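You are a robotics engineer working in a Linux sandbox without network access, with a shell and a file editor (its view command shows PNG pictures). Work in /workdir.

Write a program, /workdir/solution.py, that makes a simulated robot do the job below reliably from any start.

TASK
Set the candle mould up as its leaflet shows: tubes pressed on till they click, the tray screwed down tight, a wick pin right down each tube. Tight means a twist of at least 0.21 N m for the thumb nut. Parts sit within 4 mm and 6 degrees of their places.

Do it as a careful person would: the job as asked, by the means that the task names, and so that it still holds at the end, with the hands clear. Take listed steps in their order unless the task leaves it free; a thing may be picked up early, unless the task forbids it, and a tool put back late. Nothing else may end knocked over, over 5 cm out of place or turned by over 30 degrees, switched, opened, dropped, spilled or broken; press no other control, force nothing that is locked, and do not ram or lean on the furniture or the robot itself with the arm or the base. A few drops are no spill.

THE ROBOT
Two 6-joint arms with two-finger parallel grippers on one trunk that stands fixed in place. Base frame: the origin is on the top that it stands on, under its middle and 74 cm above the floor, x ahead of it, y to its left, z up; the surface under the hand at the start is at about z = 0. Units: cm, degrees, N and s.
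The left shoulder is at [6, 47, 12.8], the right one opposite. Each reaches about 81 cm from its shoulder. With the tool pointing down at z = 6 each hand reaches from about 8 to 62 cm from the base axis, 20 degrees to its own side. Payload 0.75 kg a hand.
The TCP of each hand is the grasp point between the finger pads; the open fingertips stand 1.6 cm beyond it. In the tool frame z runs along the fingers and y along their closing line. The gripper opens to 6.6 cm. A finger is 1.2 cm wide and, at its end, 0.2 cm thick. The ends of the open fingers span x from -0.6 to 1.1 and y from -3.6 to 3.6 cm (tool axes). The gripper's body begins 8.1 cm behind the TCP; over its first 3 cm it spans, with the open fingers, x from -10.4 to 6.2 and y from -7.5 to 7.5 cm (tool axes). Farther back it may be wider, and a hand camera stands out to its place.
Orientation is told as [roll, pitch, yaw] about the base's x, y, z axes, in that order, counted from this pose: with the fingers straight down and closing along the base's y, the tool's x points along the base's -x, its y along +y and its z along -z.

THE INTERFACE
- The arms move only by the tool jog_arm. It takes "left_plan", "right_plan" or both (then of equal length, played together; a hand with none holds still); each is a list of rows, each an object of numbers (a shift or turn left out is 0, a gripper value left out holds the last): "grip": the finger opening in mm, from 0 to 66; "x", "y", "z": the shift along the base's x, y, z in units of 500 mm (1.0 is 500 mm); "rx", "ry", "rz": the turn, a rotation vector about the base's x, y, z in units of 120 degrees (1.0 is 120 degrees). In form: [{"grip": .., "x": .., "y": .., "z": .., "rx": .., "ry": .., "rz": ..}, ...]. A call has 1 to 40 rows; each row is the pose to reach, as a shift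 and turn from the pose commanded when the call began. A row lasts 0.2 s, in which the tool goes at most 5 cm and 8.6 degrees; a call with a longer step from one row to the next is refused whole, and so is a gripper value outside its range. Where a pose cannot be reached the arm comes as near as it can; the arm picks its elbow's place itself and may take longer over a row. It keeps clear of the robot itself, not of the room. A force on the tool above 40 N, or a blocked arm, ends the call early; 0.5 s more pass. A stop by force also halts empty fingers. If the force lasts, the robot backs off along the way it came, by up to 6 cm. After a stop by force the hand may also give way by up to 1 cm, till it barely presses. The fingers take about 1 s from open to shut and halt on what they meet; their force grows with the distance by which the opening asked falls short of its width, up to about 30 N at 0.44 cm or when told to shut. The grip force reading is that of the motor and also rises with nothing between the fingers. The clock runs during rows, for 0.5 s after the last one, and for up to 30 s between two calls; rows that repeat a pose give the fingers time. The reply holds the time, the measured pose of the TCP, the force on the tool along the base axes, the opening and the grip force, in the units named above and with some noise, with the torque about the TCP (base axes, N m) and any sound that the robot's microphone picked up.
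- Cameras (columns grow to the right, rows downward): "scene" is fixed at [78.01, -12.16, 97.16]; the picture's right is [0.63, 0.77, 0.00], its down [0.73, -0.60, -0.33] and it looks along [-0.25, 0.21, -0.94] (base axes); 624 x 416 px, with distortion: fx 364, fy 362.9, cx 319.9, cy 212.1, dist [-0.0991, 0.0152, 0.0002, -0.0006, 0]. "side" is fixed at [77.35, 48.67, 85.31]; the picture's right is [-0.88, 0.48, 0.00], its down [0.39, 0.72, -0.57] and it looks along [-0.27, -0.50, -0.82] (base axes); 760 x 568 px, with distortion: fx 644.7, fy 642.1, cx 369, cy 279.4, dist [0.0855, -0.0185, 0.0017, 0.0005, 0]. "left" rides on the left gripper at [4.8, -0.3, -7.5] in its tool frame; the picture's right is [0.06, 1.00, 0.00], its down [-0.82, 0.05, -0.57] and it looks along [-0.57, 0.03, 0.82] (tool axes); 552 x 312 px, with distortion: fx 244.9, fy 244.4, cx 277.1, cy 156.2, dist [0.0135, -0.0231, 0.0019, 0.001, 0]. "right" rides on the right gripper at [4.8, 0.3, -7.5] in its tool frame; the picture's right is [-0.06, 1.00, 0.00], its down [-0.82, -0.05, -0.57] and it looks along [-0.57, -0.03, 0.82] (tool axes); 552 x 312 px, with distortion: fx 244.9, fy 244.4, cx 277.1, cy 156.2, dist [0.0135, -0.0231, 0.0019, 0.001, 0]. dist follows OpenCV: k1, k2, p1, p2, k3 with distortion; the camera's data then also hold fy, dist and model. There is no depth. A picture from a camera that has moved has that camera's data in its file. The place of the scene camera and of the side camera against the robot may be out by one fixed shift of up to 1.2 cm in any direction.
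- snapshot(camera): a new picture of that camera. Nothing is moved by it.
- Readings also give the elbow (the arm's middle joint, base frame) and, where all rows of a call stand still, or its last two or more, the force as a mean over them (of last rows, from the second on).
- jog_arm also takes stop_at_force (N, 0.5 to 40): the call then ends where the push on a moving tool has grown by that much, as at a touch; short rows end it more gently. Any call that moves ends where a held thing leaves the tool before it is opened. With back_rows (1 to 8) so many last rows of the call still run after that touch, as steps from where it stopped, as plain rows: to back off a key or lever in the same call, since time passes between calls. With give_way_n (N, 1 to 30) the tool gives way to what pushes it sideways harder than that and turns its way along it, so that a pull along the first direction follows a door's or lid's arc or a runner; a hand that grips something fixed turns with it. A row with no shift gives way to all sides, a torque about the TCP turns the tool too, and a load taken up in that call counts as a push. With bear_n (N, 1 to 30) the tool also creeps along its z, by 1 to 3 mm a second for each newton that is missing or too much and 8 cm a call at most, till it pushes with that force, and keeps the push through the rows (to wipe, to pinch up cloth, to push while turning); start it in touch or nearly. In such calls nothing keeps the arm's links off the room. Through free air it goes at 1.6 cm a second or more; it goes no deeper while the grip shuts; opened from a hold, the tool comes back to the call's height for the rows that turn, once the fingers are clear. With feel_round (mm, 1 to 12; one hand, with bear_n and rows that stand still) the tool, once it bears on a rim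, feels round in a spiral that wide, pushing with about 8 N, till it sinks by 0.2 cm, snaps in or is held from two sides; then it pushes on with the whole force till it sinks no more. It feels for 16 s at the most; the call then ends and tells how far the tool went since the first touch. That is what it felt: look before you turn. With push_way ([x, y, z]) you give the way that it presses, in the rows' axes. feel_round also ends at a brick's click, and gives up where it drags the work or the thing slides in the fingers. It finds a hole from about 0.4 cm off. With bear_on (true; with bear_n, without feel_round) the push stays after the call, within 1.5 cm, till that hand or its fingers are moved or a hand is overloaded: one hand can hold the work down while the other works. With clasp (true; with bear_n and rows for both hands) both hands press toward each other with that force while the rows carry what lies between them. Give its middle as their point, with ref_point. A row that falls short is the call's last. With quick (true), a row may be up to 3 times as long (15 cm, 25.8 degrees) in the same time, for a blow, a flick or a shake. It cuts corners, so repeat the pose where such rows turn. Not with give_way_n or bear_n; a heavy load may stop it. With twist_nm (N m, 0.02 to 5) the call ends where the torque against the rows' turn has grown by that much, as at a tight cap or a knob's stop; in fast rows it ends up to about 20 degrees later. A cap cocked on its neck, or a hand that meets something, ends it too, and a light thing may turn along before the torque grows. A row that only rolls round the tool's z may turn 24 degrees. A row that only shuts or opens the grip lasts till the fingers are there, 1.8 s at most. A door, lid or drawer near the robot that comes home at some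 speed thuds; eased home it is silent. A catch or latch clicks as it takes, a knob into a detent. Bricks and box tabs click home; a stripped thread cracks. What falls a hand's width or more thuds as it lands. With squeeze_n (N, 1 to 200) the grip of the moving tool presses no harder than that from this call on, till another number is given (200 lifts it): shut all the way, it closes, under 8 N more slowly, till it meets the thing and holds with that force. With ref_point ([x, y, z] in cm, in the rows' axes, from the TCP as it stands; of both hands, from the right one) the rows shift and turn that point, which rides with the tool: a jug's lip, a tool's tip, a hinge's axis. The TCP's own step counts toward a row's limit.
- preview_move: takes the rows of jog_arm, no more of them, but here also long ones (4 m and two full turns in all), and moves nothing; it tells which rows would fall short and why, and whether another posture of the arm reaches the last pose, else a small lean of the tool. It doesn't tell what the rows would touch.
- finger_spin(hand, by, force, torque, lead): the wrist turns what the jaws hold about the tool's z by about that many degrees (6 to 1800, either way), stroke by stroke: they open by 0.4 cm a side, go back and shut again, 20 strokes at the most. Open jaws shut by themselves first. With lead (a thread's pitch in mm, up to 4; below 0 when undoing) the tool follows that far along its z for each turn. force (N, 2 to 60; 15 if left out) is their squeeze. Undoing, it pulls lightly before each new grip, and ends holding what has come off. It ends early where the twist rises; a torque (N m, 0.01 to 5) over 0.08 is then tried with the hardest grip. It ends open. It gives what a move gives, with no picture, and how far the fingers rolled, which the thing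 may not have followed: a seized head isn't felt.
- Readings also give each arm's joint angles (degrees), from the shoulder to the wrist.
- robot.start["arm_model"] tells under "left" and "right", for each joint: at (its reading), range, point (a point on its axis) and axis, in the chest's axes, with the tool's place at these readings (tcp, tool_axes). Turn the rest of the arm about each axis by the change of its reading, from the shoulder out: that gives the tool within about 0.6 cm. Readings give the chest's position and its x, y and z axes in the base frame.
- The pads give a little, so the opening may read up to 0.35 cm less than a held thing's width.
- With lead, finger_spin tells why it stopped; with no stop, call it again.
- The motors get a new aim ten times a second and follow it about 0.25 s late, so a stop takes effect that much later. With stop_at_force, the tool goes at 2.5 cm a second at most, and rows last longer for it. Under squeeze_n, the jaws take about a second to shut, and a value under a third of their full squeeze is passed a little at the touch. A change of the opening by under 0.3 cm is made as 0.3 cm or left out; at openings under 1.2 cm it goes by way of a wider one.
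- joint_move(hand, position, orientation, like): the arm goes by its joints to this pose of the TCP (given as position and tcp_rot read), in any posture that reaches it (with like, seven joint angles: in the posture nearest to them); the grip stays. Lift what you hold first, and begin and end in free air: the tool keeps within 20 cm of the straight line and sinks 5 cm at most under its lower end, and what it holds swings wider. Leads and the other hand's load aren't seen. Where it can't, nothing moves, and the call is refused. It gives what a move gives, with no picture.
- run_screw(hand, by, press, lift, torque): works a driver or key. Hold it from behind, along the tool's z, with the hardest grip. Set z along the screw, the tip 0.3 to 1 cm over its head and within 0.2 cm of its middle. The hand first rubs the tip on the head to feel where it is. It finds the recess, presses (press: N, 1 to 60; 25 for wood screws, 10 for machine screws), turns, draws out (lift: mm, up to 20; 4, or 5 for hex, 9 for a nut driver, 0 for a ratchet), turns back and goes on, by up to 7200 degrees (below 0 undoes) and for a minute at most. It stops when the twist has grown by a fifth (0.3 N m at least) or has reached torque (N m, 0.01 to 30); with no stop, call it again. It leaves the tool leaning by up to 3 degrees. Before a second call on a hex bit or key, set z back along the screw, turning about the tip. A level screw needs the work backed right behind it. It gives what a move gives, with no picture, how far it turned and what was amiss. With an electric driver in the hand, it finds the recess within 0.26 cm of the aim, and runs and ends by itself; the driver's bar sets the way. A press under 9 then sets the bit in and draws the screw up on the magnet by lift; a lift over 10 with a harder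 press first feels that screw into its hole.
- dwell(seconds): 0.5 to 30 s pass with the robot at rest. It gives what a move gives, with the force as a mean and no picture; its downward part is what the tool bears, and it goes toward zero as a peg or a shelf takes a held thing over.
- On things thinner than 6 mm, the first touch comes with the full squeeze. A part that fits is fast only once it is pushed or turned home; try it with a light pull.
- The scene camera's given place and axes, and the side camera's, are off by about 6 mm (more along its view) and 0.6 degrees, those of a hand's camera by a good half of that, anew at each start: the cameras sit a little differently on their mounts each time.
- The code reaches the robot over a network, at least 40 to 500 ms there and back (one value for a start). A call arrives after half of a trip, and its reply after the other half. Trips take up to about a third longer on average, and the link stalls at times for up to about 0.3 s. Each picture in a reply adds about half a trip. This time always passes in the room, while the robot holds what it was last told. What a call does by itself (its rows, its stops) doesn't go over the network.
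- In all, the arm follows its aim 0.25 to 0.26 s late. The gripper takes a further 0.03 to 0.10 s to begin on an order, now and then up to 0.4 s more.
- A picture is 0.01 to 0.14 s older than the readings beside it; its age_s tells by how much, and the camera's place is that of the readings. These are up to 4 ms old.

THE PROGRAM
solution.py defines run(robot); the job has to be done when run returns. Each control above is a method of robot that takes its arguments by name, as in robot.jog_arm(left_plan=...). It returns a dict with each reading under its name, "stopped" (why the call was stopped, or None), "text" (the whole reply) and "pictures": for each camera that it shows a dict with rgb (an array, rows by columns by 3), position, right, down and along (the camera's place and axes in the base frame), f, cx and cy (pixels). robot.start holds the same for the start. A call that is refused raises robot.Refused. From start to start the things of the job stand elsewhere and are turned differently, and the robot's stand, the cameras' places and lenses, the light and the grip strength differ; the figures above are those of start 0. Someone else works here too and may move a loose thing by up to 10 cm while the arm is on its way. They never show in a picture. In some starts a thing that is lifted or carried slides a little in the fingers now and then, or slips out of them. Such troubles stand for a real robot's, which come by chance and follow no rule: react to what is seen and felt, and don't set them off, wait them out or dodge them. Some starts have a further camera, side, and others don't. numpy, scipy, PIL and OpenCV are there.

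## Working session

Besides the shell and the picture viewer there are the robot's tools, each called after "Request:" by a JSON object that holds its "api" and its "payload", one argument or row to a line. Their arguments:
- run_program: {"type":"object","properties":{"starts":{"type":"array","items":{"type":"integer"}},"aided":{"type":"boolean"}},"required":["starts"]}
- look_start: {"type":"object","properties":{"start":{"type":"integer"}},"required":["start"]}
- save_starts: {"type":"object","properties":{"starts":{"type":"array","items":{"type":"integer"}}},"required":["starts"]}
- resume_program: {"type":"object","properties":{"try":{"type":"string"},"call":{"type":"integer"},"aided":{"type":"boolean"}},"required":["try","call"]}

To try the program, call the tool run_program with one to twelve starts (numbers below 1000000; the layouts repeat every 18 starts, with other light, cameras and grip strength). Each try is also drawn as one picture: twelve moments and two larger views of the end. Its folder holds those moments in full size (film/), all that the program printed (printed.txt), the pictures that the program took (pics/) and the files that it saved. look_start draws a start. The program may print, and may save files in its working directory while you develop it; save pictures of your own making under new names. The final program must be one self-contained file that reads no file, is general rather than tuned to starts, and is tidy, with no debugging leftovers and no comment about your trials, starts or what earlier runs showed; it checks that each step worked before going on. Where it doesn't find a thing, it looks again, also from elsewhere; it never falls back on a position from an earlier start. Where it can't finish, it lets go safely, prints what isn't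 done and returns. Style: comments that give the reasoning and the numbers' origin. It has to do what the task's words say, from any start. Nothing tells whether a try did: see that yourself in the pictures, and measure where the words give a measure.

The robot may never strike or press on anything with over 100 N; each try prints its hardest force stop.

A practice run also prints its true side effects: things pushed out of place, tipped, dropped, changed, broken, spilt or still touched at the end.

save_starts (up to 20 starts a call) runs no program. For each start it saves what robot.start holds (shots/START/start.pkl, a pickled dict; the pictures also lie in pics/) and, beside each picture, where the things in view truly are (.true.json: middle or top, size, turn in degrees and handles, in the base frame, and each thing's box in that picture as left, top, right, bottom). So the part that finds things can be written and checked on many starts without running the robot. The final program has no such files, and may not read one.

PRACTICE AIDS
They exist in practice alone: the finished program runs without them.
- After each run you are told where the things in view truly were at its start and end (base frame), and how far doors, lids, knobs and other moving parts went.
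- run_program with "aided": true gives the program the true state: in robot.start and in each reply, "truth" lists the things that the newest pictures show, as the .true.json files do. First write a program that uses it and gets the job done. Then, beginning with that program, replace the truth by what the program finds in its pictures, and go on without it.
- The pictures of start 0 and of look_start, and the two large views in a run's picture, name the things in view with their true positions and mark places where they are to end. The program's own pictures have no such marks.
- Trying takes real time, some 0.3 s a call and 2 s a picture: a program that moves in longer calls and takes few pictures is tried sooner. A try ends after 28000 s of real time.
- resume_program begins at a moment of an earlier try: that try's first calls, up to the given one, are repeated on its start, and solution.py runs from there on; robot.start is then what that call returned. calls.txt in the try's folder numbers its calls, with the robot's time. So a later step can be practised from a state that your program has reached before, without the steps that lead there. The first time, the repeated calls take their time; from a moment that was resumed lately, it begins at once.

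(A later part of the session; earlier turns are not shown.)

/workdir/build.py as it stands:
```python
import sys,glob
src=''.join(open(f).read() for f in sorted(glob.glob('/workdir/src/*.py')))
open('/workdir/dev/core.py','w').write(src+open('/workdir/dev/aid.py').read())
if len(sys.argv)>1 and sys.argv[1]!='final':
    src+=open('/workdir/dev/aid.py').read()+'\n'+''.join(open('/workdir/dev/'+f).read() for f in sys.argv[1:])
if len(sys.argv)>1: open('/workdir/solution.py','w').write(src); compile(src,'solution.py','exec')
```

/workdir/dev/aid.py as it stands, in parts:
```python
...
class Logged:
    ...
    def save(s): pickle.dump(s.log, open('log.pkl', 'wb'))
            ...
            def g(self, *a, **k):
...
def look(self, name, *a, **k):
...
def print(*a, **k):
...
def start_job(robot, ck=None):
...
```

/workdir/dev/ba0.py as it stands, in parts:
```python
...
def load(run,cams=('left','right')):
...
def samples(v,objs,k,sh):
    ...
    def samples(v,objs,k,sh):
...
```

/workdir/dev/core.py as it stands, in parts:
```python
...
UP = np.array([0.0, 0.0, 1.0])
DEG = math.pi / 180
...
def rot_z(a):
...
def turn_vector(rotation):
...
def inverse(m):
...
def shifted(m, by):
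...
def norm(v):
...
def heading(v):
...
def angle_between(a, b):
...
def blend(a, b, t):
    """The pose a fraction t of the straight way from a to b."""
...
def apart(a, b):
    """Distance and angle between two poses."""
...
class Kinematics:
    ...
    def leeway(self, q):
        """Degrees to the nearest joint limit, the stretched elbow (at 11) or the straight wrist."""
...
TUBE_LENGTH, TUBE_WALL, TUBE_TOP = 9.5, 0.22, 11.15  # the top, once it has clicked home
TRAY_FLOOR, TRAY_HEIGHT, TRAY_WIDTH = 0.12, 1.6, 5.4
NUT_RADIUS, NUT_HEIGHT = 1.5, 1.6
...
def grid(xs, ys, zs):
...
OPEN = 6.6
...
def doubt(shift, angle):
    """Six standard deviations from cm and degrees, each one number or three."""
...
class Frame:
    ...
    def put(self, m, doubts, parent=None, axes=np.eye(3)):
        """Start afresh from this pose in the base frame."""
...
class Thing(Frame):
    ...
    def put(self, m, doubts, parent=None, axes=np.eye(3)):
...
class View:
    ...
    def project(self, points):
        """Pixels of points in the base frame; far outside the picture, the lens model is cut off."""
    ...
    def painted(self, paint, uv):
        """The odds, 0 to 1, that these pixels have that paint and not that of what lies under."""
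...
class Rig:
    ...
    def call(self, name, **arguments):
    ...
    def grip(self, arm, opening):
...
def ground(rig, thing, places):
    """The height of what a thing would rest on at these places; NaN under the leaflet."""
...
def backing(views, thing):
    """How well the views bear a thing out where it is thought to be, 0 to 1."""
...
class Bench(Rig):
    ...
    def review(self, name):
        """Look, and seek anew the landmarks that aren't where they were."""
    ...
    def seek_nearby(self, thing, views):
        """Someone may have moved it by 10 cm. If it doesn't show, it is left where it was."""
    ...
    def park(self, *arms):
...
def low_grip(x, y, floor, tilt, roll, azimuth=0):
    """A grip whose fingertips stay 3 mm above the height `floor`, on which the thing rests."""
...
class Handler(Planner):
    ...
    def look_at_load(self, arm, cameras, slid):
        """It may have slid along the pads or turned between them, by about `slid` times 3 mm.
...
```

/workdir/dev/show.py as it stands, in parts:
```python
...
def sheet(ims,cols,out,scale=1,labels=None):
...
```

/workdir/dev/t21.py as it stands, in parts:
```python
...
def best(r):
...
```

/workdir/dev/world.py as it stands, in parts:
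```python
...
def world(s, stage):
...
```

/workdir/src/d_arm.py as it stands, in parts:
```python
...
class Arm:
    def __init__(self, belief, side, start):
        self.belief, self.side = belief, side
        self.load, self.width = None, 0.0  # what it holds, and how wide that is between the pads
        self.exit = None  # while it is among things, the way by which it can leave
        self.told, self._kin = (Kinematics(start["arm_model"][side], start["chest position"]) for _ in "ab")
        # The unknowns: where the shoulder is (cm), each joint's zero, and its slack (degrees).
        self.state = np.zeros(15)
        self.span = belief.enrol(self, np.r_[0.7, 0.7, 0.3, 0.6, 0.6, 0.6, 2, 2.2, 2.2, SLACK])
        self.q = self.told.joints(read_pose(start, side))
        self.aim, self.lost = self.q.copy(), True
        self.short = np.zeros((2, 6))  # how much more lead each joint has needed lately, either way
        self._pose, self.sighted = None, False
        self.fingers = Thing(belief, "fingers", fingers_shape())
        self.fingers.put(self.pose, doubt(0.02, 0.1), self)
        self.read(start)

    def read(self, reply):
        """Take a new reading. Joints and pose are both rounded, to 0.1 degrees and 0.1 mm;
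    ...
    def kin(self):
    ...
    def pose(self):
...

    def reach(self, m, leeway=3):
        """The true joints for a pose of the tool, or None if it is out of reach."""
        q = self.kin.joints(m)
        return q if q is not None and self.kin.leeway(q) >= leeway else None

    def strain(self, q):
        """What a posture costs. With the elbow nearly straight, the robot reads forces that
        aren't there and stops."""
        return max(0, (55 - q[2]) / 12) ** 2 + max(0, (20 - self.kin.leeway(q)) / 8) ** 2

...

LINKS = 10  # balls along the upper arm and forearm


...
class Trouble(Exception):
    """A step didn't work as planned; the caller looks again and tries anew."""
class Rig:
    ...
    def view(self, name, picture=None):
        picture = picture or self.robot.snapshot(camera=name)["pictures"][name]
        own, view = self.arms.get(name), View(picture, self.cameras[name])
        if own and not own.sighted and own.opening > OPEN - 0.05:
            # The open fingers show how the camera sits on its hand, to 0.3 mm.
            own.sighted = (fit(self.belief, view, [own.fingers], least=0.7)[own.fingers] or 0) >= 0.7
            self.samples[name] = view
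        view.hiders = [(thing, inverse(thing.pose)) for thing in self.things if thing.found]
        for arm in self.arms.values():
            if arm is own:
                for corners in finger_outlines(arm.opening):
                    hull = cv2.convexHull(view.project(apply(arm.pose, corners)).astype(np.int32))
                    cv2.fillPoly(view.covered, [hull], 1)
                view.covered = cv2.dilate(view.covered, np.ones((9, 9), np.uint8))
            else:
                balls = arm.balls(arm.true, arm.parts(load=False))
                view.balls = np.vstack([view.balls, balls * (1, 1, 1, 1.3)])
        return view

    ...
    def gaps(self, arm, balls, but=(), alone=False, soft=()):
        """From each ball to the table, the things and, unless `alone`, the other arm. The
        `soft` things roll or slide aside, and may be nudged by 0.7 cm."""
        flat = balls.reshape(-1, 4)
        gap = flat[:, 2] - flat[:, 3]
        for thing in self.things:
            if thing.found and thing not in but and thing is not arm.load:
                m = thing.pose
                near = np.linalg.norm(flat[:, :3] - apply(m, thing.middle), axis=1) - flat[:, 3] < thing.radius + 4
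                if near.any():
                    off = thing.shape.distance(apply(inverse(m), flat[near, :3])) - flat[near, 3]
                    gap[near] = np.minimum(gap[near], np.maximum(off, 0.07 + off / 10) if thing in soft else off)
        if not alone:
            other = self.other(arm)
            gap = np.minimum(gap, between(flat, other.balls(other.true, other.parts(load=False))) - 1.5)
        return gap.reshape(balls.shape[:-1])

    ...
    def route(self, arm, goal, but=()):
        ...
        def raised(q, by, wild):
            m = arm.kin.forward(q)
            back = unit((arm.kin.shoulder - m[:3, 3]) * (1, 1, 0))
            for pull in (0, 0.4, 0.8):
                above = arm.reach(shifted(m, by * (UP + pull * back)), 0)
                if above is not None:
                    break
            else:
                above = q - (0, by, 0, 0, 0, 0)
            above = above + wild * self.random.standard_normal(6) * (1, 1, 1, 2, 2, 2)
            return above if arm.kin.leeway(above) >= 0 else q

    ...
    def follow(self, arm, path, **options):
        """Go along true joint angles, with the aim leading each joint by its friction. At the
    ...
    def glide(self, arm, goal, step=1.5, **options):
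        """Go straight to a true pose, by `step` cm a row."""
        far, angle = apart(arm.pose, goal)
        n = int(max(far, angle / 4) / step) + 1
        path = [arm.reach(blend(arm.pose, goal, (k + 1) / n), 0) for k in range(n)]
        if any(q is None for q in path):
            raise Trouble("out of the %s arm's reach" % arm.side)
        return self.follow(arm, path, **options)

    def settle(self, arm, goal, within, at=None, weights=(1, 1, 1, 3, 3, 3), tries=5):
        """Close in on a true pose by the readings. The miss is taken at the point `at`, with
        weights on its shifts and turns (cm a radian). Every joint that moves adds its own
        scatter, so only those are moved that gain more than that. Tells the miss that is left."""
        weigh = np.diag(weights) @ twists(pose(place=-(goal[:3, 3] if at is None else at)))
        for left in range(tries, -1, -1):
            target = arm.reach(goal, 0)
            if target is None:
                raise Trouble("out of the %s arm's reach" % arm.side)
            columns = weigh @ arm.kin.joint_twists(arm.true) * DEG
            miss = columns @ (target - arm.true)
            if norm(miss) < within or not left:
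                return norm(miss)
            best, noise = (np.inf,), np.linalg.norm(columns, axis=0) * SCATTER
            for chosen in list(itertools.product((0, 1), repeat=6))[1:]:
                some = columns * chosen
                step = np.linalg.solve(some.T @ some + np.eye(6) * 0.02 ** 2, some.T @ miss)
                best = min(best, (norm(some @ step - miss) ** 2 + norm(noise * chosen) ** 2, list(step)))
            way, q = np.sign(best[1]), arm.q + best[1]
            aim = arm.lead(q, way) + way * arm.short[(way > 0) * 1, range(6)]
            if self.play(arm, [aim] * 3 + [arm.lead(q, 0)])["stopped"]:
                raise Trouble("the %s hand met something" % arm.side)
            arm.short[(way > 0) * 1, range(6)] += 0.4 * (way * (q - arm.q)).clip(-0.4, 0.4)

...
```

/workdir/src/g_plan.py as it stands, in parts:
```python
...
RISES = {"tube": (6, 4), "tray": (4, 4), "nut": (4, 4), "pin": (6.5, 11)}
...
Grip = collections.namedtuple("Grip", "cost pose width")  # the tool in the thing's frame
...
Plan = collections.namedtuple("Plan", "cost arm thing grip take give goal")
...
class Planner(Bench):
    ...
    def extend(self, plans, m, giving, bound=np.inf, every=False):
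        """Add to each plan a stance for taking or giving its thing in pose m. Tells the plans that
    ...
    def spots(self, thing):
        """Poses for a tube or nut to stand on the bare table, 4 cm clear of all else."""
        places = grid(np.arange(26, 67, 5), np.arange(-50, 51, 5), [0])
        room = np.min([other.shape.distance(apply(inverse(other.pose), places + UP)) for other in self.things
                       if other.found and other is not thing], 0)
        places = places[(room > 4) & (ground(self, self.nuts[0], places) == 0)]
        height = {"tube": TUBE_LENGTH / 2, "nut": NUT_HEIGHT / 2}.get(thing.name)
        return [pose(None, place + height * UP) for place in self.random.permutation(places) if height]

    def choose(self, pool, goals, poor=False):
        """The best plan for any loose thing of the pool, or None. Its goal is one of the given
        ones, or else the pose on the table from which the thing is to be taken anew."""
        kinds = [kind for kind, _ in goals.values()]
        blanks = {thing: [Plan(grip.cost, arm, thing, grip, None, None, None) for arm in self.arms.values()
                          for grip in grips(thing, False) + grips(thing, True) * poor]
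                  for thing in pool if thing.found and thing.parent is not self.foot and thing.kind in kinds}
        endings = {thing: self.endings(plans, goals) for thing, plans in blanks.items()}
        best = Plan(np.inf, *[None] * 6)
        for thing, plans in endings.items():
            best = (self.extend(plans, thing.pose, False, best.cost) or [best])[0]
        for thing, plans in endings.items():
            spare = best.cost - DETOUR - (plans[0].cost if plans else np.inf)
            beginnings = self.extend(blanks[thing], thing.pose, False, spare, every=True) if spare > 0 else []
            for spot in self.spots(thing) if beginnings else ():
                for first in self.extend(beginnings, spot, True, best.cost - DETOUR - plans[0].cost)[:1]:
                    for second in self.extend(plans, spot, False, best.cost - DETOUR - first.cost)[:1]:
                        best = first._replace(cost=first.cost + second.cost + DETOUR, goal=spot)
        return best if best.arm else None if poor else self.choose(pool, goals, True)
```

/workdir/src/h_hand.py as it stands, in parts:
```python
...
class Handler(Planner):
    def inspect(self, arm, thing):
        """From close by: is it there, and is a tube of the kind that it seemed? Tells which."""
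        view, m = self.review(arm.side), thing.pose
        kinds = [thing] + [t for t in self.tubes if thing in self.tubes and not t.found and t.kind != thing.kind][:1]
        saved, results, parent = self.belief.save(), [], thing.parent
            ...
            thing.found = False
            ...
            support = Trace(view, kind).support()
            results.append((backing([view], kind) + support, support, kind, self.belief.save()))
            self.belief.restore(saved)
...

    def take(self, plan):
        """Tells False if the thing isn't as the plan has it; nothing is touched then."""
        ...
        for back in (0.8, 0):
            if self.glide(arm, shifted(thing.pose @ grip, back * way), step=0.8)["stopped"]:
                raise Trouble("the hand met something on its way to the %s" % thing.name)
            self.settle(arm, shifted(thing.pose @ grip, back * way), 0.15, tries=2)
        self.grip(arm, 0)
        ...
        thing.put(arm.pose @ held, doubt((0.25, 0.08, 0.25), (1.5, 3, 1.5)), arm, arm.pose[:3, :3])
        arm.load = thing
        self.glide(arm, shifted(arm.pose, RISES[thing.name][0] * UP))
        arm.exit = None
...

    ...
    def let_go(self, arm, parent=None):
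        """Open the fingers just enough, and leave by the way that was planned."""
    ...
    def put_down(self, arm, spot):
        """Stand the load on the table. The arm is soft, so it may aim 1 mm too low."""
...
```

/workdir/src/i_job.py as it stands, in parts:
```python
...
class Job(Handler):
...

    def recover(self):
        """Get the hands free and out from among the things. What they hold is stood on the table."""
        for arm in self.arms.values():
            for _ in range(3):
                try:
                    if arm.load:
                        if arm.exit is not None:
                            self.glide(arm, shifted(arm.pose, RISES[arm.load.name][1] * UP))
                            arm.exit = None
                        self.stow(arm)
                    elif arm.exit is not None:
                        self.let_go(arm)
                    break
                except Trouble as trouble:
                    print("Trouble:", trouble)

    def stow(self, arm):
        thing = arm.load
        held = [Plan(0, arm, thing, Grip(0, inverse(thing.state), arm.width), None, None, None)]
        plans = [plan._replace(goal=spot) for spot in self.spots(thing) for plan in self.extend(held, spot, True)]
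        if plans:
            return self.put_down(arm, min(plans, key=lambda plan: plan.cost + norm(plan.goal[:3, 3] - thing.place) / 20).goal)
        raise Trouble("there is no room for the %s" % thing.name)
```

Request:
{"api": "run_program", "payload": {
  "starts": [0,3,5,8,14]
}}

```text
start 0: the program ran to its end; ended at 413 s after 230 calls; force stops 0; side effects: none; picture: runs/021_start0/film.png
truly, at the start (base frame, cm): candle mould foot middle [41.3, 5.1, 6.6], turned 88.0 degrees; pouring tray middle [55.4, 4.7, 0.8], turned 81.0 degrees; wick pin middle [41.2, 27.4, 6.9], turned 76.0 degrees; wick pin middle [42.3, 31.7, 6.9], turned 76.0 degrees; wick pin middle [43.3, 35.9, 6.9], turned 76.0 degrees; wick pin middle [44.4, 40.2, 6.9], turned 76.0 degrees; slim mould tube middle [52.3, -23.0, 2.3], turned 12.0 degrees; stout mould tube middle [54.3, -16.7, 5.7], turned 99.0 degrees; stout mould tube middle [48.0, -30.6, 3.0], turned 87.0 degrees; slim mould tube middle [42.7, -12.9, 1.4], turned 99.0 degrees; thumb nut middle [46.9, 23.8, 1.7], turned -101.0 degrees; thumb nut middle [48.9, 36.8, 1.7], turned -84.0 degrees; candle mould leaflet middle [19.3, 10.2, 13.3], turned 90.0 degrees; tube board middle [50.5, -21.9, 1.3], turned 99.0 degrees; wick pin board middle [47.2, 32.6, 2.7], turned 76.0 degrees
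truly, at the end (base frame, cm):

start 3: the program ran to its end; ended at 392 s after 219 calls; force stops 0; side effects: none; picture: runs/021_start3/film.png
truly, at the start (base frame, cm): candle mould foot middle [35.0, 4.8, 6.6], turned 95.0 degrees; pouring tray middle [49.6, 5.8, 0.8], turned 79.0 degrees; wick pin middle [36.5, 26.1, 6.9], turned 87.0 degrees; wick pin middle [36.7, 30.5, 6.9], turned 87.0 degrees; wick pin middle [36.9, 34.9, 6.9], turned 87.0 degrees; wick pin middle [37.2, 39.3, 6.9], turned 87.0 degrees; slim mould tube middle [44.8, -29.7, 2.3], turned 26.0 degrees; stout mould tube middle [46.7, -17.2, 5.7], turned 86.0 degrees; stout mould tube middle [33.7, -28.5, 2.9], turned 19.0 degrees; slim mould tube middle [37.3, -19.5, 2.3], turned -118.0 degrees; thumb nut middle [44.0, 31.6, 1.7], turned 0.0 degrees; thumb nut middle [48.1, 24.3, 1.7], turned 134.0 degrees; candle mould leaflet middle [17.0, 4.9, 13.3], turned 87.0 degrees; tube board middle [41.9, -21.3, 1.3], turned 86.0 degrees; wick pin board middle [41.4, 32.4, 2.7], turned 87.0 degrees
truly, at the end (base frame, cm): candle mould foot middle [35.0, 4.8, 6.6], turned 95.0 degrees; pouring tray middle [49.6, 5.8, 0.8], turned 79.0 degrees; wick pin middle [36.5, 26.1, 6.9], turned 87.0 degrees; wick pin middle [36.7, 30.5, 6.9], turned 87.0 degrees; wick pin middle [36.9, 34.9, 6.9], turned 87.0 degrees; wick pin middle [37.2, 39.3, 6.9], turned 87.0 degrees; slim mould tube middle [34.3, 12.5, 6.4], turned -131.0 degrees; stout mould tube middle [34.7, 7.6, 6.4], turned 76.0 degrees; stout mould tube middle [35.2, 2.0, 6.4], turned -69.0 degrees; slim mould tube middle [35.6, -3.0, 6.4], turned -68.0 degrees; thumb nut middle [44.0, 31.6, 1.7], turned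 0.0 degrees; thumb nut middle [48.1, 24.3, 1.7], turned 134.0 degrees; tube board middle [41.9, -21.3, 1.3], turned 86.0 degrees; candle mould leaflet middle [17.0, 4.9, 13.3], turned 87.0 degrees; wick pin board middle [41.4, 32.4, 2.7], turned 87.0 degrees

start 5: the program ran to its end; ended at 1134 s after 405 calls; force stops 1, the hardest at 40 N; side effects: none; picture: runs/021_start5/film.png
truly, at the start (base frame, cm): candle mould foot middle [49.2, 1.4, 6.6], turned 112.0 degrees; pouring tray middle [63.1, 1.8, 0.8], turned 94.0 degrees; wick pin middle [49.9, 23.4, 6.9], turned 91.0 degrees; wick pin middle [49.8, 27.8, 6.9], turned 91.0 degrees; wick pin middle [49.7, 32.2, 6.9], turned 91.0 degrees; wick pin middle [49.7, 36.6, 6.9], turned 91.0 degrees; slim mould tube middle [59.4, -49.6, 1.4], turned 71.0 degrees; stout mould tube middle [62.1, -22.7, 5.7], turned 85.0 degrees; stout mould tube middle [54.2, -27.9, 3.0], turned -120.0 degrees; slim mould tube middle [51.0, -20.4, 2.3], turned -40.0 degrees; thumb nut middle [56.7, 33.4, 1.7], turned -16.0 degrees; thumb nut middle [63.0, 35.9, 1.3], turned 34.0 degrees; candle mould leaflet middle [28.4, -1.9, 13.3], turned 88.0 degrees; wick pin board middle [54.3, 30.0, 2.7], turned 91.0 degrees; tube board middle [57.3, -26.8, 1.3], turned 85.0 degrees
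truly, at the end (base frame, cm): candle mould foot middle [49.2, 1.4, 6.6], turned 112.0 degrees; pouring tray middle [63.1, 1.8, 0.8], turned 94.0 degrees; wick pin middle [49.9, 23.4, 6.9], turned 91.0 degrees; wick pin middle [49.8, 27.8, 6.9], turned 91.0 degrees; wick pin middle [49.7, 32.2, 6.9], turned 91.0 degrees; wick pin middle [49.7, 36.6, 6.9], turned 91.0 degrees; slim mould tube middle [59.4, -49.6, 1.4], turned 71.0 degrees; stout mould tube middle [48.2, 4.0, 6.4], turned 102.0 degrees; stout mould tube middle [50.2, -1.2, 6.4], turned -116.0 degrees; slim mould tube middle [0.0, 14.3, 1.4], turned 162.0 degrees; thumb nut middle [56.7, 33.4, 1.7], turned -16.0 degrees; thumb nut middle [63.0, 35.9, 1.3], turned 34.0 degrees
Trouble: out of the right arm's reach
Trouble: out of the right arm's reach
Trouble: out of the right arm's reach
Trouble: out of the right arm's reach
Trouble: no tube is to be seen where a hand can take it
Trouble: there is no room for the tube
Trouble: there is no room for the tube
Trouble: there is no room for the tube
Trouble: no tube is to be seen where a hand can take it
Trouble: there is no room for the tube
Trouble: there is no room for the tube
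Trouble: there is no room for the tube
Trouble: no tube is to be seen where a hand can take it
Trouble: there is no room for the tube
Trouble: there is no room for the tube
Trouble: there is no room for the tube
Trouble: no tube is to be seen where a hand can take it
Trouble: there is no room for the tube
Trouble: there is no room for the tube
Trouble: there is no room for the tube
Traceback (most recent call last):
  File "solution.py", line 2099, in run
    job.fit_tubes(); checkpoint(job, 'tubes')
    ~~~~~~~~~~~~~^^
  File "solution.py", line 1914, in fit_tubes
    self.persist(lambda: self.press_flat(unclicked[0]) if unclicked else self.fit_tube())
    ~~~~~~~~~~~~^^^^^^^^^^^^^^^^^^^^^^^^^^^^^^^^^^^^^^^^^^^^^^^^^^^^^^^^^^^^^^^^^^^^^^^^^
  File "solution.py", line 1919, in persist
    return step()
  File "solution.py", line 1914, in <lambda>
    self.persist(lambda: self.press_flat(unclicked[0]) if unclicked else self.fit_tube())
                                                                         ~~~~~~~~~~~~~^^
  File "solution.py", line 1863, in fit_tube
    plan = self.fetch(self.tubes, self.tube_board.place, goals)
  File "solution.py", line 1730, in fetch
    plan = plan and self.choose(pool, goals) or self.hunt(pool, near, lambda: self.choose(pool, goals))
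                                                ~~~~~~~~~^^^^^^^^^^^^^^^^^^^^^^^^^^^^^^^^^^^^^^^^^^^^^^
  File "solution.py", line 2018, in g
    t = time.time(); r = f(self, *a, **k)
                         ~^^^^^^^^^^^^^^^
  File "solution.py", line 1495, in hunt
    raise Trouble("no %s is to be seen where a hand can take it" % pool[0].name)
core.Trouble: no tube is to be seen where a hand can take it

start 8: the program ran to its end; ended at 440 s after 240 calls; force stops 2, the hardest at 40 N; side effects: none; picture: runs/021_start8/film.png
truly, at the start (base frame, cm): candle mould foot middle [54.7, 1.1, 6.6], turned 90.0 degrees; pouring tray middle [64.8, -0.6, 0.8], turned 94.0 degrees; wick pin middle [55.1, 23.1, 6.9], turned 80.0 degrees; wick pin middle [55.9, 27.4, 6.9], turned 80.0 degrees; wick pin middle [56.6, 31.7, 6.9], turned 80.0 degrees; wick pin middle [57.4, 36.1, 6.9], turned 80.0 degrees; slim mould tube middle [59.1, -33.1, 2.3], turned -19.0 degrees; stout mould tube middle [61.8, -23.1, 5.7], turned 101.0 degrees; stout mould tube middle [47.5, -27.8, 2.6], turned 127.0 degrees; slim mould tube middle [49.1, -22.0, 2.3], turned -86.0 degrees; thumb nut middle [48.6, 34.9, 0.8], turned -118.0 degrees; thumb nut middle [51.6, 28.5, 1.2], turned 85.0 degrees; candle mould leaflet middle [27.7, 0.4, 13.3], turned 102.0 degrees; tube board middle [58.2, -28.3, 1.3], turned 101.0 degrees
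truly, at the end (base frame, cm): 
Trouble: the hand met something on its way to the tube
Trouble: out of the right arm's reach

start 14: the program ran to its end; ended at 601 s after 315 calls; force stops 0; side effects: none; picture: runs/021_start14/film.png
truly, at the start (base frame, cm): candle mould foot middle [44.4, 6.8, 6.6], turned -91.0 degrees; pouring tray middle [62.6, 6.7, 0.8], turned -106.0 degrees; wick pin middle [46.6, 26.1, 6.9], turned 88.0 degrees; wick pin middle [46.8, 30.5, 6.9], turned 88.0 degrees; wick pin middle [46.9, 34.9, 6.9], turned 88.0 degrees; wick pin middle [47.1, 39.3, 6.9], turned 88.0 degrees; slim mould tube middle [70.7, -37.0, 1.4], turned -44.0 degrees; stout mould tube middle [59.7, -5.0, 2.4], turned -102.0 degrees; stout mould tube middle [35.0, -28.0, 2.1], turned 4.0 degrees; slim mould tube middle [45.1, -18.2, 2.3], turned -123.0 degrees; thumb nut middle [50.9, 26.3, 1.7], turned 149.0 degrees; thumb nut middle [55.7, 40.5, 1.7], turned 118.0 degrees; candle mould leaflet middle [22.7, 0.3, 13.3], turned 106.0 degrees; wick pin board middle [51.4, 32.5, 2.7], turned 88.0 degrees; tube board middle [53.9, -21.0, 1.3], turned 85.0 degrees
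truly, at the end (base frame, cm): candle mould foot middle [44.4, 6.8, 6.6], turned -91.0 degrees; pouring tray middle [62.6, 6.9, 0.8], turned -106.0 degrees; wick pin middle [46.6, 26.1, 6.9], turned 88.0 degrees; wick pin middle [46.8, 30.5, 6.9], turned 88.0 degrees; wick pin middle [46.9, 34.9, 6.9], turned 88.0 degrees; wick pin middle [47.1, 39.3, 6.9], turned 88.0 degrees; slim mould tube middle [44.5, 14.6, 6.4], turned -6.0 degrees; stout mould tube middle [44.4, 9.6, 6.4], turned 114.0 degrees; stout mould tube middle [44.3, 4.0, 6.4], turned 179.0 degrees; slim mould tube middle [44.2, -1.0, 6.4], turned 44.0 degrees; thumb nut middle [50.9, 26.3, 1.7], turned 149.0 degrees; thumb nut middle [55.7, 40.5, 1.7], turned 118.0 degrees; tube board middle [53.9, -21.0, 1.3], turned 85.0 degrees; candle mould leaflet middle [22.7, 0.4, 13.3], turned 106.0 degrees; wick pin board middle [51.4, 32.5, 2.7], turned 88.0 degrees
```

```bash
cd /workdir; for s in 0 8; do echo == $s; egrep "choose|CHECKPOINT|heard|REL|PRINT|height|SITS|stopped|line_up" runs/021_start$s/notes.txt | cut -c1-200 | sed 's/\[slim,stout,slim,stout,slim,stout\]//'; done
```

```text
== 0
  22 CHECKPOINT survey time 60 real 77
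  26   choose   -> Plan(7.8 right slim take 4.9 [ 52.71 -24.16   2.52]/34 give 0.9 [41.45 12.64  7.44]/55) goal 3 (8.7s)
  53   line_up right [left,right] [7.86 0.   6.4 ]/180 1.35  -> 0.03 (10.5s)
  56   height slim [7.86 0.   6.4 ]/180 -> 0.16 (0.0s)
  67 REL slim [0.08 0.11 0.16] tilt [0.14 0.49]
  67 SITS True
  82   < jog_arm {} heard: snap
  88   choose   -> Plan(1.5 right stout take 1.1 [ 53.79 -17.05   8.53]/35 give 0.1 [40.86  7.43  9.15]/35) goal 2 (2.8s)
 111   line_up right [left,right] [2.83 0.   6.4 ]/180 1.35  -> 0.02 (8.4s)
 114   height stout [2.83 0.   6.4 ]/180 -> 0.35 (0.0s)
 125 REL stout [-0.01 -0.01  0.15] tilt [-0.35  0.08]
 125 SITS True
 138   < jog_arm {} heard: snap
 144   choose   -> Plan(4.9 right stout take 3.8 [ 45.32 -30.94   3.68]/60 give 0.7 [41.15  1.58  9.16]/35) goal 1 (1.0s)
 173   line_up right [left,right] [-2.83  0.    6.4 ]/180 1.35  -> 0.02 (8.2s)
 176   height stout [-2.83  0.    6.4 ]/180 -> 0.19 (0.0s)
 183   < jog_arm {} heard: snap
 187 REL stout [ 0.02 -0.05 -0.08] tilt [ 0.07 -0.3 ]
 187 SITS True
 191   choose   True -> Plan(2.3 right slim take 1.0 [ 38.57 -13.95   2.4 ]/35 give 0.0 [40.88 -4.02 10.55]/55) goal 0 (1.6s)
 191   choose   -> Plan(2.3 right slim take 1.0 [ 38.57 -13.95   2.4 ]/35 give 0.0 [40.88 -4.02 10.55]/55) goal 0 (2.2s)
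 217   line_up right [left,right] [-7.86  0.    6.4 ]/180 1.35  -> 0.02 (11.4s)
 220   height slim [-7.86  0.    6.4 ]/180 -> 0.14 (0.0s)
 225   < jog_arm {} heard: snap
 230 REL slim [0.08 0.09 0.07] tilt [0.45 0.95]
 230 SITS True
 230 CHECKPOINT tubes time 412 real 477
== 8
  20 CHECKPOINT survey time 54 real 74
  24   choose   -> Plan(15.5 right stout take 1.0 [ 61.65 -24.07   8.69]/65 give 3.8 [54.45  3.03  9.39]/65) goal 2 (6.7s)
  27   choose   -> Plan(9.9 right slim take 0.7 [ 65.3  -22.42   8.63]/35 give 0.7 [46.01 -5.04  7.83]/35) goal [46.   -5.    4.75]/180 (3.9s)
  29   choose   -> Plan(16.5 right stout take 2.3 [ 44.15 -30.45   2.63]/34 give 3.6 [53.72  2.87  9.39]/65) goal 2 (2.5s)
  53   line_up right [left,right] [2.83 0.   6.4 ]/180 1.35  -> 0.03 (9.0s)
  56   height stout [2.83 0.   6.4 ]/180 -> 1.00 (0.0s)
  65   line_up right [left,right] [2.83 0.   6.4 ]/180 1.35  -> 0.03 (4.3s)
  68   height stout [2.83 0.   6.4 ]/180 -> 0.16 (0.0s)
  74   < jog_arm {} heard: snap
  79 REL stout [0.08 0.05 0.01] tilt [-0.24  0.22]
  79 SITS True
  84   choose   -> Plan(12.6 right stout take 1.0 [ 60.77 -24.     8.31]/53 give 2.0 [53.76 -2.99  9.05]/45) goal 1 (2.1s)
 106   line_up right [left,right] [-2.83  0.    6.4 ]/180 1.35  -> 0.02 (5.7s)
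 109   height stout [-2.83  0.    6.4 ]/180 -> 0.08 (0.0s)
 114   < jog_arm {} heard: snap
 119 REL stout [ 0.1   0.1  -0.05] tilt [1.18 1.22]
 119 SITS True
 123   choose   -> Plan(12.6 right slim take 1.3 [ 45.8  -22.82   2.99]/24 give 1.1 [53.97 -7.84  8.86]/65) goal 0 (1.7s)
 143   line_up right [left,right] [-7.86  0.    6.4 ]/180 1.35  -> 0.02 (5.0s)
 146   height slim [-7.86  0.    6.4 ]/180 -> 0.52 (0.0s)
 151   < jog_arm {} heard: snap
 156 REL slim [0.02 0.04 0.09] tilt [-0.14  0.2 ]
 156 SITS True
 160   choose   -> Plan(26.4 right slim take 11.1 [ 58.53 -32.78   2.72]/14 give 1.1 [ 46.1  -10.39   5.67]/75) goal [ 46.   -10.     4.75]/180 (1.2s)
 168   < jog_arm {} stops so far: 1, the hardest at 40 N | stopped in row 6 (right hand): the force on the tool passed its limit at 40 N (the readings are from after the stop); the commanded pose is n
 168 PRINT Trouble: the hand met something on its way to the tube
 169 PRINT Trouble: out of the right arm's reach
 173   choose   -> Plan(26.5 right slim take 11.2 [ 58.52 -32.78   2.79]/15 give 1.1 [ 46.1  -10.39   5.67]/75) goal [ 46.   -10.     4.75]/180 (1.0s)
 177   < jog_arm {} stops so far: 2, the hardest at 40 N | stopped in row 6 (right hand): the force on the tool passed its limit at 40 N (the readings are from after the stop); the commanded pose is n
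 198   choose   -> Plan(5.7 left slim take 2.5 [45.83 -9.45  7.16]/55 give 2.3 [53.42  8.62  8.97]/55) goal 3 (0.4s)
 228   line_up left [right,left] [7.86 0.   6.4 ]/180 1.35  -> 0.02 (11.6s)
 231   height slim [7.86 0.   6.4 ]/180 -> 0.14 (0.0s)
 235   < jog_arm {} heard: snap | stops so far: 2, the hardest at 40 N
 240 REL slim [-0.    0.06 -0.04] tilt [-0.03  0.44]
 240 SITS True
 240 CHECKPOINT tubes time 439 real 485
```

```bash
cd /workdir; for s in 5; do echo == $s; egrep "choose|CHECKPOINT|heard|REL|PRINT|height|SITS|stopped|line_up" runs/021_start$s/notes.txt | cut -c1-200 | sed 's/\[slim,stout,slim,stout,slim,stout\]//' | head -42; done
```

```text
== 5
  20 CHECKPOINT survey time 56 real 68
  24   choose   -> Plan(12.5 right stout take 1.0 [ 60.73 -22.9    8.3 ]/55 give 1.6 [46.85  3.75  8.95]/55) goal 2 (5.7s)
  43   line_up right [left,right] [2.83 0.   6.4 ]/180 1.35  -> 0.04 (6.3s)
  46   height stout [2.83 0.   6.4 ]/180 -> 0.22 (0.0s)
  57 REL stout [ 0.01 -0.03  0.11] tilt [ 0.21 -0.11]
  57 SITS True
  69   < jog_arm {} heard: snap
  75   choose   -> Plan(17.0 right stout take 6.9 [ 50.78 -26.28   3.63]/54 give 0.7 [49.   -1.4   9.15]/35) goal 1 (1.1s)
  95   line_up right [left,right] [-2.83  0.    6.4 ]/180 1.35  -> 0.04 (7.1s)
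  98   height stout [-2.83  0.    6.4 ]/180 -> 0.16 (0.0s)
 103   < jog_arm {} heard: snap
 108 REL stout [ 0.11 -0.18  0.01] tilt [ 0.03 -0.57]
 108 SITS True
 112   choose   -> Plan(12.9 right slim take 1.8 [ 48.19 -21.96   2.95]/29 give 3.8 [25.71 24.5   7.19]/65) goal [26.   25.    4.75]/180 (1.2s)
 127 PRINT Trouble: out of the right arm's reach
 127 PRINT Trouble: out of the right arm's reach
 127 PRINT Trouble: out of the right arm's reach
 127 PRINT Trouble: out of the right arm's reach
 132   choose   -> Plan(11.0 left slim take 3.3 [-3.36 24.5  41.16]/20 give 7.2 [50.76 -4.97  9.07]/45) goal 0 (0.6s)
 139   choose   -> Plan(3.5 right slim take 0.1 [ 0.19 17.12 39.11]/95 give 2.3 [51.19 -6.04  8.87]/65) goal 0 (0.6s)
 140   < jog_arm {} right hand out of reach, approached as far as the arm can: row 6 (row 6: joint 6 at its end (1 is at the shoulder); short by 1.6 cm and 6.0 degrees) | heard: thud
 143   choose   True -> None (0.0s)
 143   choose   -> None (0.0s)
 150   choose   True -> None (0.0s)
 150   choose   -> None (0.0s)
 152   choose   True -> None (0.0s)
 152   choose   -> None (0.0s)
 154   choose   True -> None (0.0s)
 154   choose   -> None (0.0s)
 162   choose   True -> None (0.0s)
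 162   choose   -> None (0.0s)
 166   choose   True -> None (0.0s)
 166   choose   -> None (0.0s)
 170   choose   True -> None (0.0s)
 170   choose   -> None (0.0s)
 177   choose   True -> None (0.0s)
 177   choose   -> None (0.0s)
 180   choose   True -> None (0.0s)
 180   choose   -> None (0.0s)
 185   choose   True -> None (0.0s)
 185   choose   -> None (0.0s)
 190   choose   True -> None (0.0s)
```

```bash
cd /workdir; awk '$1>=24 && $1<=30' runs/021_start8/notes.txt | cut -c1-260; awk '$1>=120 && $1<=127' runs/021_start5/notes.txt | cut -c1-200;  cd runs/021_start8/o; python3 /workdir/dev/show.py 2 0.55 0024_right.jpg 0026_right.jpg 0027_*.jpg 0029_right.jpg 2>&1 | tail -1; ls | sed -n 8,16p
```

```text
  24   look right foot 0.94 tray 0.90 tubeB 0.68
  24   find [slim,stout,slim,stout,slim,stout] [ 40.  76. -47. -11.] -> ['[ 59.07 -33.69   2.32]/91', '[ 61.74 -23.74   5.71]/180', '[ 49.02 -23.11   2.12]/89', '[ 47.44 -28.52   2.61]/96', None, None] ['slim 0.47', 'slim 0.47', 'slim 0.47', 'stout 0.43', 'sto
  24   choose [slim,stout,slim,stout,slim,stout]  -> Plan(15.5 right stout take 1.0 [ 61.65 -24.07   8.69]/65 give 3.8 [54.45  3.03  9.39]/65) goal 2 (6.7s)
  24 > take Plan(15.5 right stout take 1.0 [ 61.65 -24.07   8.69]/65 give 3.8 [54.45  3.03  9.39]/65) goal 2
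  26   travel right [  -0.8   36.7   79.6   72.6   67.4 -109.7] -> None (7.9s)
  27   look right foot 0.82 tray 0.81 pinB 0.80
  27   inspect right stout -> slim (1.7s)
  27   choose [slim,stout,slim,stout,slim,stout]  -> Plan(9.9 right slim take 0.7 [ 65.3  -22.42   8.63]/35 give 0.7 [46.01 -5.04  7.83]/35) goal [46.   -5.    4.75]/180 (3.9s)
  27 > take Plan(9.9 right slim take 0.7 [ 65.3  -22.42   8.63]/35 give 0.7 [46.01 -5.04  7.83]/35) goal [46.   -5.    4.75]/180
  28   travel right [24.9 30.5 68.5 -8.1 47.  13.5] -> None (4.7s)
  29   look right tray 0.85
  29   inspect right slim -> None (0.9s)
  29   choose [slim,stout,slim,stout,slim,stout]  -> Plan(16.5 right stout take 2.3 [ 44.15 -30.45   2.63]/34 give 3.6 [53.72  2.87  9.39]/65) goal 2 (2.5s)
  29 > take Plan(16.5 right stout take 2.3 [ 44.15 -30.45   2.63]/34 give 3.6 [53.72  2.87  9.39]/65) goal 2
 121   settle right [ 48.09 -21.98   2.95]/29 0.15 -> 0.05 (0.9s)
 122   grip right 0 -> open 6.61 2.73 (1.3s)
 124   look right foot 0.62 tray 0.91 tubeB 0.85 slim 0.74
 124 > put_down right [26.   25.    4.75]/180
 124 > bring right [26.   25.    4.75]/180
 126   < jog_arm {} right hand out of reach, approached as far as the arm can: row 11 (row 11: the arm would meet the robot's body; short by 2.4 cm and 4.0 degrees)
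 126   travel right [  79.1   54.2   47.7  -52.3   22.1 -121.7] -> None (10.6s)
 127   look right slim 0.90
 127 PRINT Trouble: out of the right arm's reach
 127 > recover
 127 PRINT Trouble: out of the right arm's reach
 127 PRINT Trouble: out of the right arm's reach
 127 PRINT Trouble: out of the right arm's reach
 127 > hunt [slim,stout,slim,stout,slim,stout] [ 56.2 -26.5  -0. ] 

0018_right.jpg
0021_scene.jpg
0022_side.jpg
0024_right.jpg
0027_right.jpg
0029_right.jpg
0032_right.jpg
0034_right.jpg
0039_right.jpg
```

```bash
cd /workdir/runs/021_start8/o; python3 /workdir/dev/show.py 2 0.55 0024_right.jpg 0027_right.jpg 0029_right.jpg 0032_right.jpg
```

```text
(no output)
```

View /workdir/view/a.png

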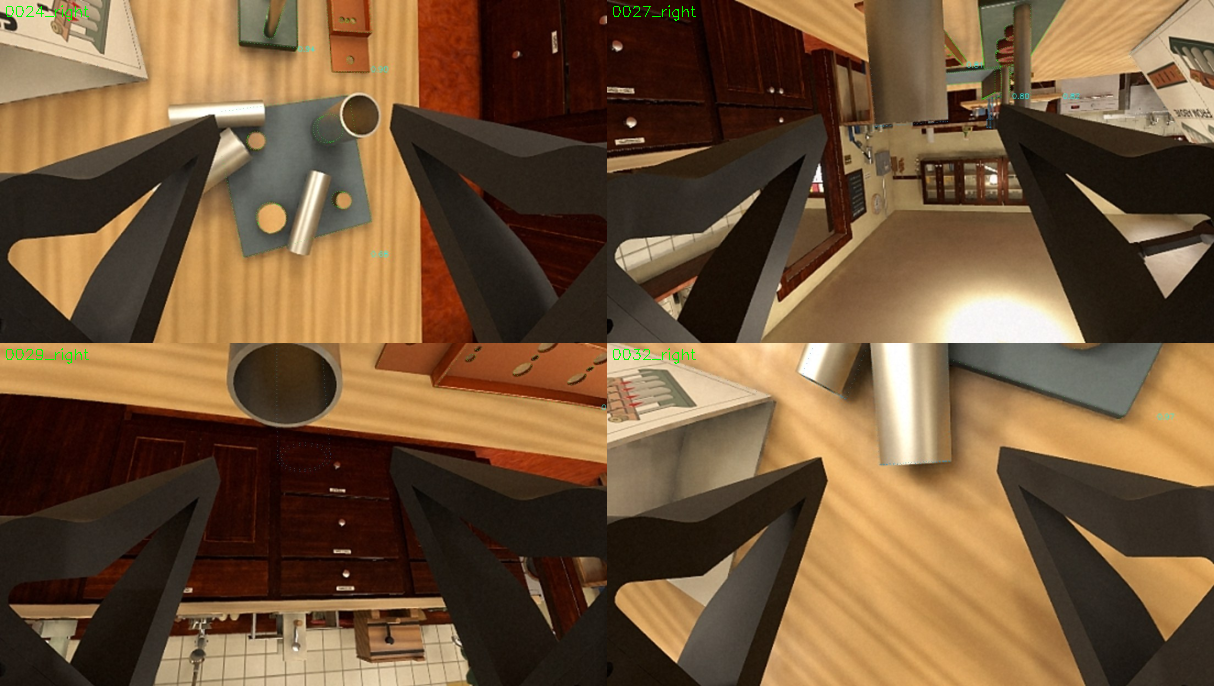

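```bash
cd /workdir; python3 - <<'EOF'
def sub(f,a,b,n=1):
    s=open(f).read(); assert s.count(a)>=1,(f,a); open(f,'w').write(s.replace(a,b) if n==0 else s.replace(a,b,n))
f='src/d_arm.py'
sub(f,'self.kin.leeway(q) >= leeway else None','self.leeway(q) >= leeway else None')
sub(f,'''    def reach(self, m, leeway=3):''','''    def leeway(self, true):
        return self.told.leeway(true - self.error)

    def reach(self, m, leeway=3):''')
sub(f,'(20 - self.kin.leeway(q))','(20 - self.leeway(q))')
sub(f,'arm.kin.leeway(above)','arm.leeway(above)')
sub(f,'''        gap = flat[:, 2] - flat[:, 3]
''','''        gap = np.minimum(flat[:, 2], np.hypot(flat[:, 0], flat[:, 1]) - TRUNK) - flat[:, 3]
''')
sub(f,'LINKS = 10  # balls along the upper arm and forearm','LINKS = 10  # balls along the upper arm and forearm\nTRUNK = 12.0  # the robot keeps its arms so far from its own axis')
sub(f,'From each ball to the table, the things','From each ball to the table, the trunk, the things')
sub(f,'(k + 1) / n), 0) for k','(k + 1) / n), -2) for k')
sub(f,'target = arm.reach(goal, 0)','target = arm.reach(goal, -2)')
sub(f,'''            self.samples[name] = view
''','''        self.samples[name] = view if not own or own.opening > OPEN - 0.05 else self.samples[name]
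''')
sub(f,'''        """Go straight to a true pose, by `step` cm a row."""
        far, angle = apart(arm.pose, goal)
        n = int(max(far, angle / 4) / step) + 1
        path = [arm.reach(blend(arm.pose, goal, (k + 1) / n), -2) for k in range(n)]
        if any(q is None for q in path):
            raise Trouble("out of the %s arm's reach" % arm.side)
        return self.follow(arm, path, **options)
''','''        """Go straight to a true pose, by `step` cm a row. With the elbow nearly straight,
        friction alone can stop it; then it tries again."""
        for _ in range(3):
            far, angle = apart(arm.pose, goal)
            n = int(max(far, angle / 4) / step) + 1
            path = [arm.reach(blend(arm.pose, goal, (k + 1) / n), -2) for k in range(n)]
            if any(q is None for q in path):
                raise Trouble("out of the %s arm's reach" % arm.side)
            if not self.follow(arm, path, **options)["stopped"]:
                return
            if arm.q[2] > 40:
                break
        raise Trouble("the %s hand met something" % arm.side)
''')
f='src/h_hand.py'
sub(f,'''            if self.glide(arm, shifted(thing.pose @ grip, back * way), step=0.8)["stopped"]:
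                raise Trouble("the hand met something on its way to the %s" % thing.name)
''','''            self.glide(arm, shifted(thing.pose @ grip, back * way), step=0.8)
''')
sub(f,'''            results.append((backing([view], kind) + support, support, kind, self.belief.save()))''','''            odds = backing([view], kind) + support - 0.15 * norm(kind.place - m[:3, 3]) - 0.2 * (kind is not thing)
            results.append((odds, support, kind, self.belief.save()))''')
sub(f,'''        arm.load = thing
''','''        arm.load, arm.origin = thing, was
''')
sub('src/d_arm.py','''        self.exit = None ''','''        self.origin = None  # where it took that from
        self.exit = None ''')
f='src/g_plan.py'
sub(f,'''        """Poses for a tube or nut to stand on the bare table, 4 cm clear of all else."""''','''        """Poses for a small thing to stand on bare wood, 4 cm clear of all else and of the edge."""''')
sub(f,'''        places = places[(room > 4) & (ground(self, self.nuts[0], places) == 0)]
        height = {"tube": TUBE_LENGTH / 2, "nut": NUT_HEIGHT / 2}.get(thing.name)
        return [pose(None, place + height * UP) for place in self.random.permutation(places) if height]''','''        view = self.samples["scene"]
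        rings = view.project(places[:, None] + grid((-4, -2, 0, 2, 4), (-4, -2, 0, 2, 4), [0]))
        bare = (view.painted("wood", rings) > 0.4).mean(1) > 0.9
        places = places[bare & (room > 4) & (ground(self, self.nuts[0], places) == 0)]
        height = {"tube": TUBE_LENGTH / 2, "nut": NUT_HEIGHT / 2}.get(thing.name)
        return [pose(None, place + height * UP) for place in self.random.permutation(places) if height]''')
sub(f,'''thing.found and thing.parent is not self.foot and thing.kind in kinds}''','''thing.found and thing.parent in (None, self.pin_board) and thing.kind in kinds}''')
sub(f,'''        return best if best.arm else None if poor else self.choose(pool, goals, True)''','''        if not poor and (not best.arm or max(best.take.cost, best.give.cost) > 6):
            return self.choose(pool, goals, True)
        return best if best.arm else None''')
f='src/i_job.py'
s=open(f).read(); a=s.index('    def recover(self)')
s=s[:a]+'''    def recover(self):
        """Get the hands free and out from among the things; each step is tried for itself."""
        for arm, step in itertools.product(self.arms.values(), (self.back_off, self.stow, self.stow, self.leave)):
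            try:
                step(arm)
            except Trouble as trouble:
                print("Trouble:", trouble)

    def back_off(self, arm):
        if arm.load and arm.exit is not None:
            arm.exit = None
            self.glide(arm, shifted(arm.pose, RISES[arm.load.name][1] * UP))

    def stow(self, arm):
        """Stand the load on a free spot, or else lay it where it came from."""
        thing = arm.load
        if thing:
            held = [Plan(0, arm, thing, Grip(0, inverse(thing.state), arm.width), None, None, None)]
            costs = [(plan.cost + norm(spot[:3, 3] - thing.place) / 20, spot)
                     for spot in self.spots(thing) for plan in self.extend(held, spot, True)]
            self.put_down(arm, min(costs + [(10, arm.origin)], key=lambda option: option[0])[1])

    def leave(self, arm):
        if arm.load or arm.exit is not None:
            arm.exit = UP if arm.exit is None else arm.exit
            self.let_go(arm)
'''
open(f,'w').write(s)
EOF
grep -n "samples" src/*.py; python3 build.py; cd dev; cat > t31.py <<'EOF'
from world import *
ims=[]
from show import sheet
for s in (0,5,8,14,1,6):
    j=world(s,-1); v=j.view('scene',j.robot.start['pictures']['scene']); im=v.rgb[...,::-1].copy()
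    for m in j.spots(j.nuts[0]): cv2.circle(im,tuple(v.project(m[:3,3]).astype(int).tolist()),3,(255,0,0),-1)
    ims.append(im)
sheet(ims,3,'/workdir/view/a.png',.65)
EOF
python3 t31.py
```

```text
src/d_arm.py:153:        self.cameras, self.samples = {}, {}
src/d_arm.py:183:        self.samples[name] = view if not own or own.opening > OPEN - 0.05 else self.samples[name]
src/d_arm.py:207:        probe, rated = copy.copy(self.samples[arm.side]), []
src/g_plan.py:121:        view = self.samples["scene"]
```

View /workdir/view/a.png

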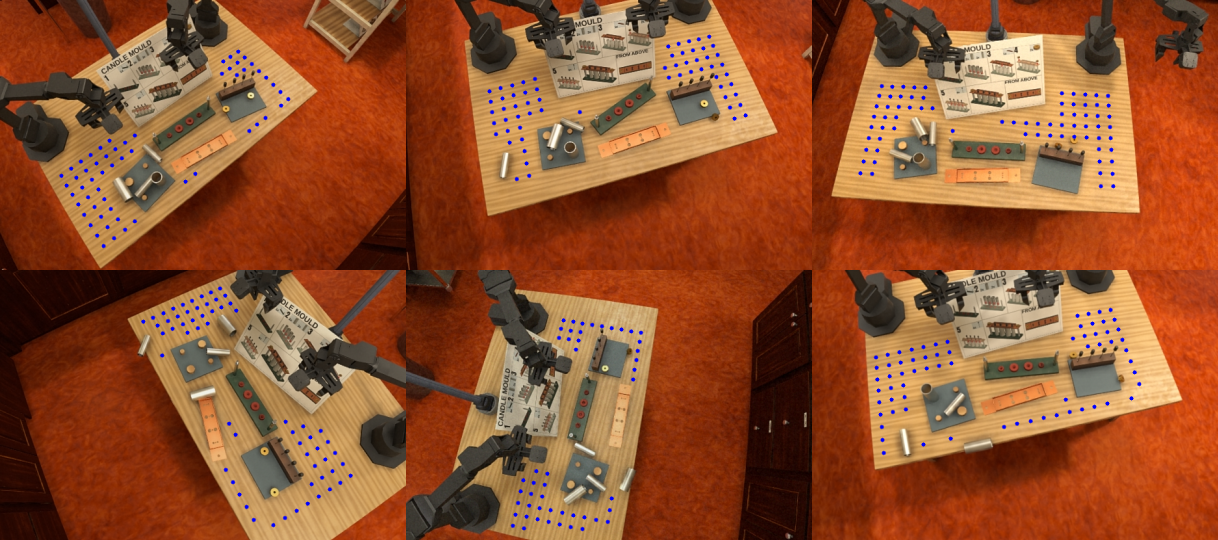

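```bash
cd /workdir; cat > dev/q5.py <<'EOF'
def run(robot):
    robot, job = start_job(robot, '/workdir/runs/021_start3/tubes.ck')
    try:
        job.park(); job.review('scene'); tray = job.tray
        for x, y, az, w in ((0, 0, 0, 5.4), (4, 0, 0, 5.4), (8, 0, 0, 5.4), (4, 2.64, 0, .12), (8, 2.64, 0, .12), (10.01, 0, 90, .12)):
            gs = [Grip(abs(t - 40) / 20, low_grip(-x, s * y, TRAY_FLOOR if w < 1 else 0, t, r, a), w) for t in range(10, 61, 10) for r in (0, 180) for s in (-1, 1) for a in ((az, -az) if az else (0,))]
            plans = job.extend([Plan(g.cost, a, tray, g, None, None, None) for g in gs for a in job.arms.values()], tray.pose, False)
            if not plans: print(x, y, 'no plan'); continue
            p = plans[0]; arm = p.arm; p = p._replace(give=p.take)
            try:
                if not job.take(p): print('moved'); continue
                for k in range(2):
                    job.look_at_load(arm, [arm.side, 'scene'], 1)
                    d = p.grip.pose @ tray.state
                    print('x', x, 'y', y, arm.side, 'tilt %.0f' % angle_between(arm.pose[:3, 2], -UP), 'open %.2f' % arm.opening, 'turn in grip', turn_vector(d[:3, :3]) / DEG, 'shift', d[:3, 3], 'place', tray.place)
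                    if not k: job.glide(arm, shifted(arm.pose, 4 * UP)); job.call('dwell', seconds=4)
                job.put_down(arm, arm.origin); tray.put(pose(rot_z(heading(tray.pose[:, 0])), tray.place * (1, 1, 0)), doubt((.5, .5, .005), (.01, .01, 3))); job.review(arm.side)
            except Trouble as e: print('trouble', e); job.recover(); job.park(); job.seek_nearby(tray, [job.look('scene')])
    except Exception: traceback.print_exc()
    finally: robot.save()
EOF
python3 build.py q5.py; tail -1 runs/021_start3/notes.txt
```

```text
 219 CHECKPOINT tubes time 392 real 437
```

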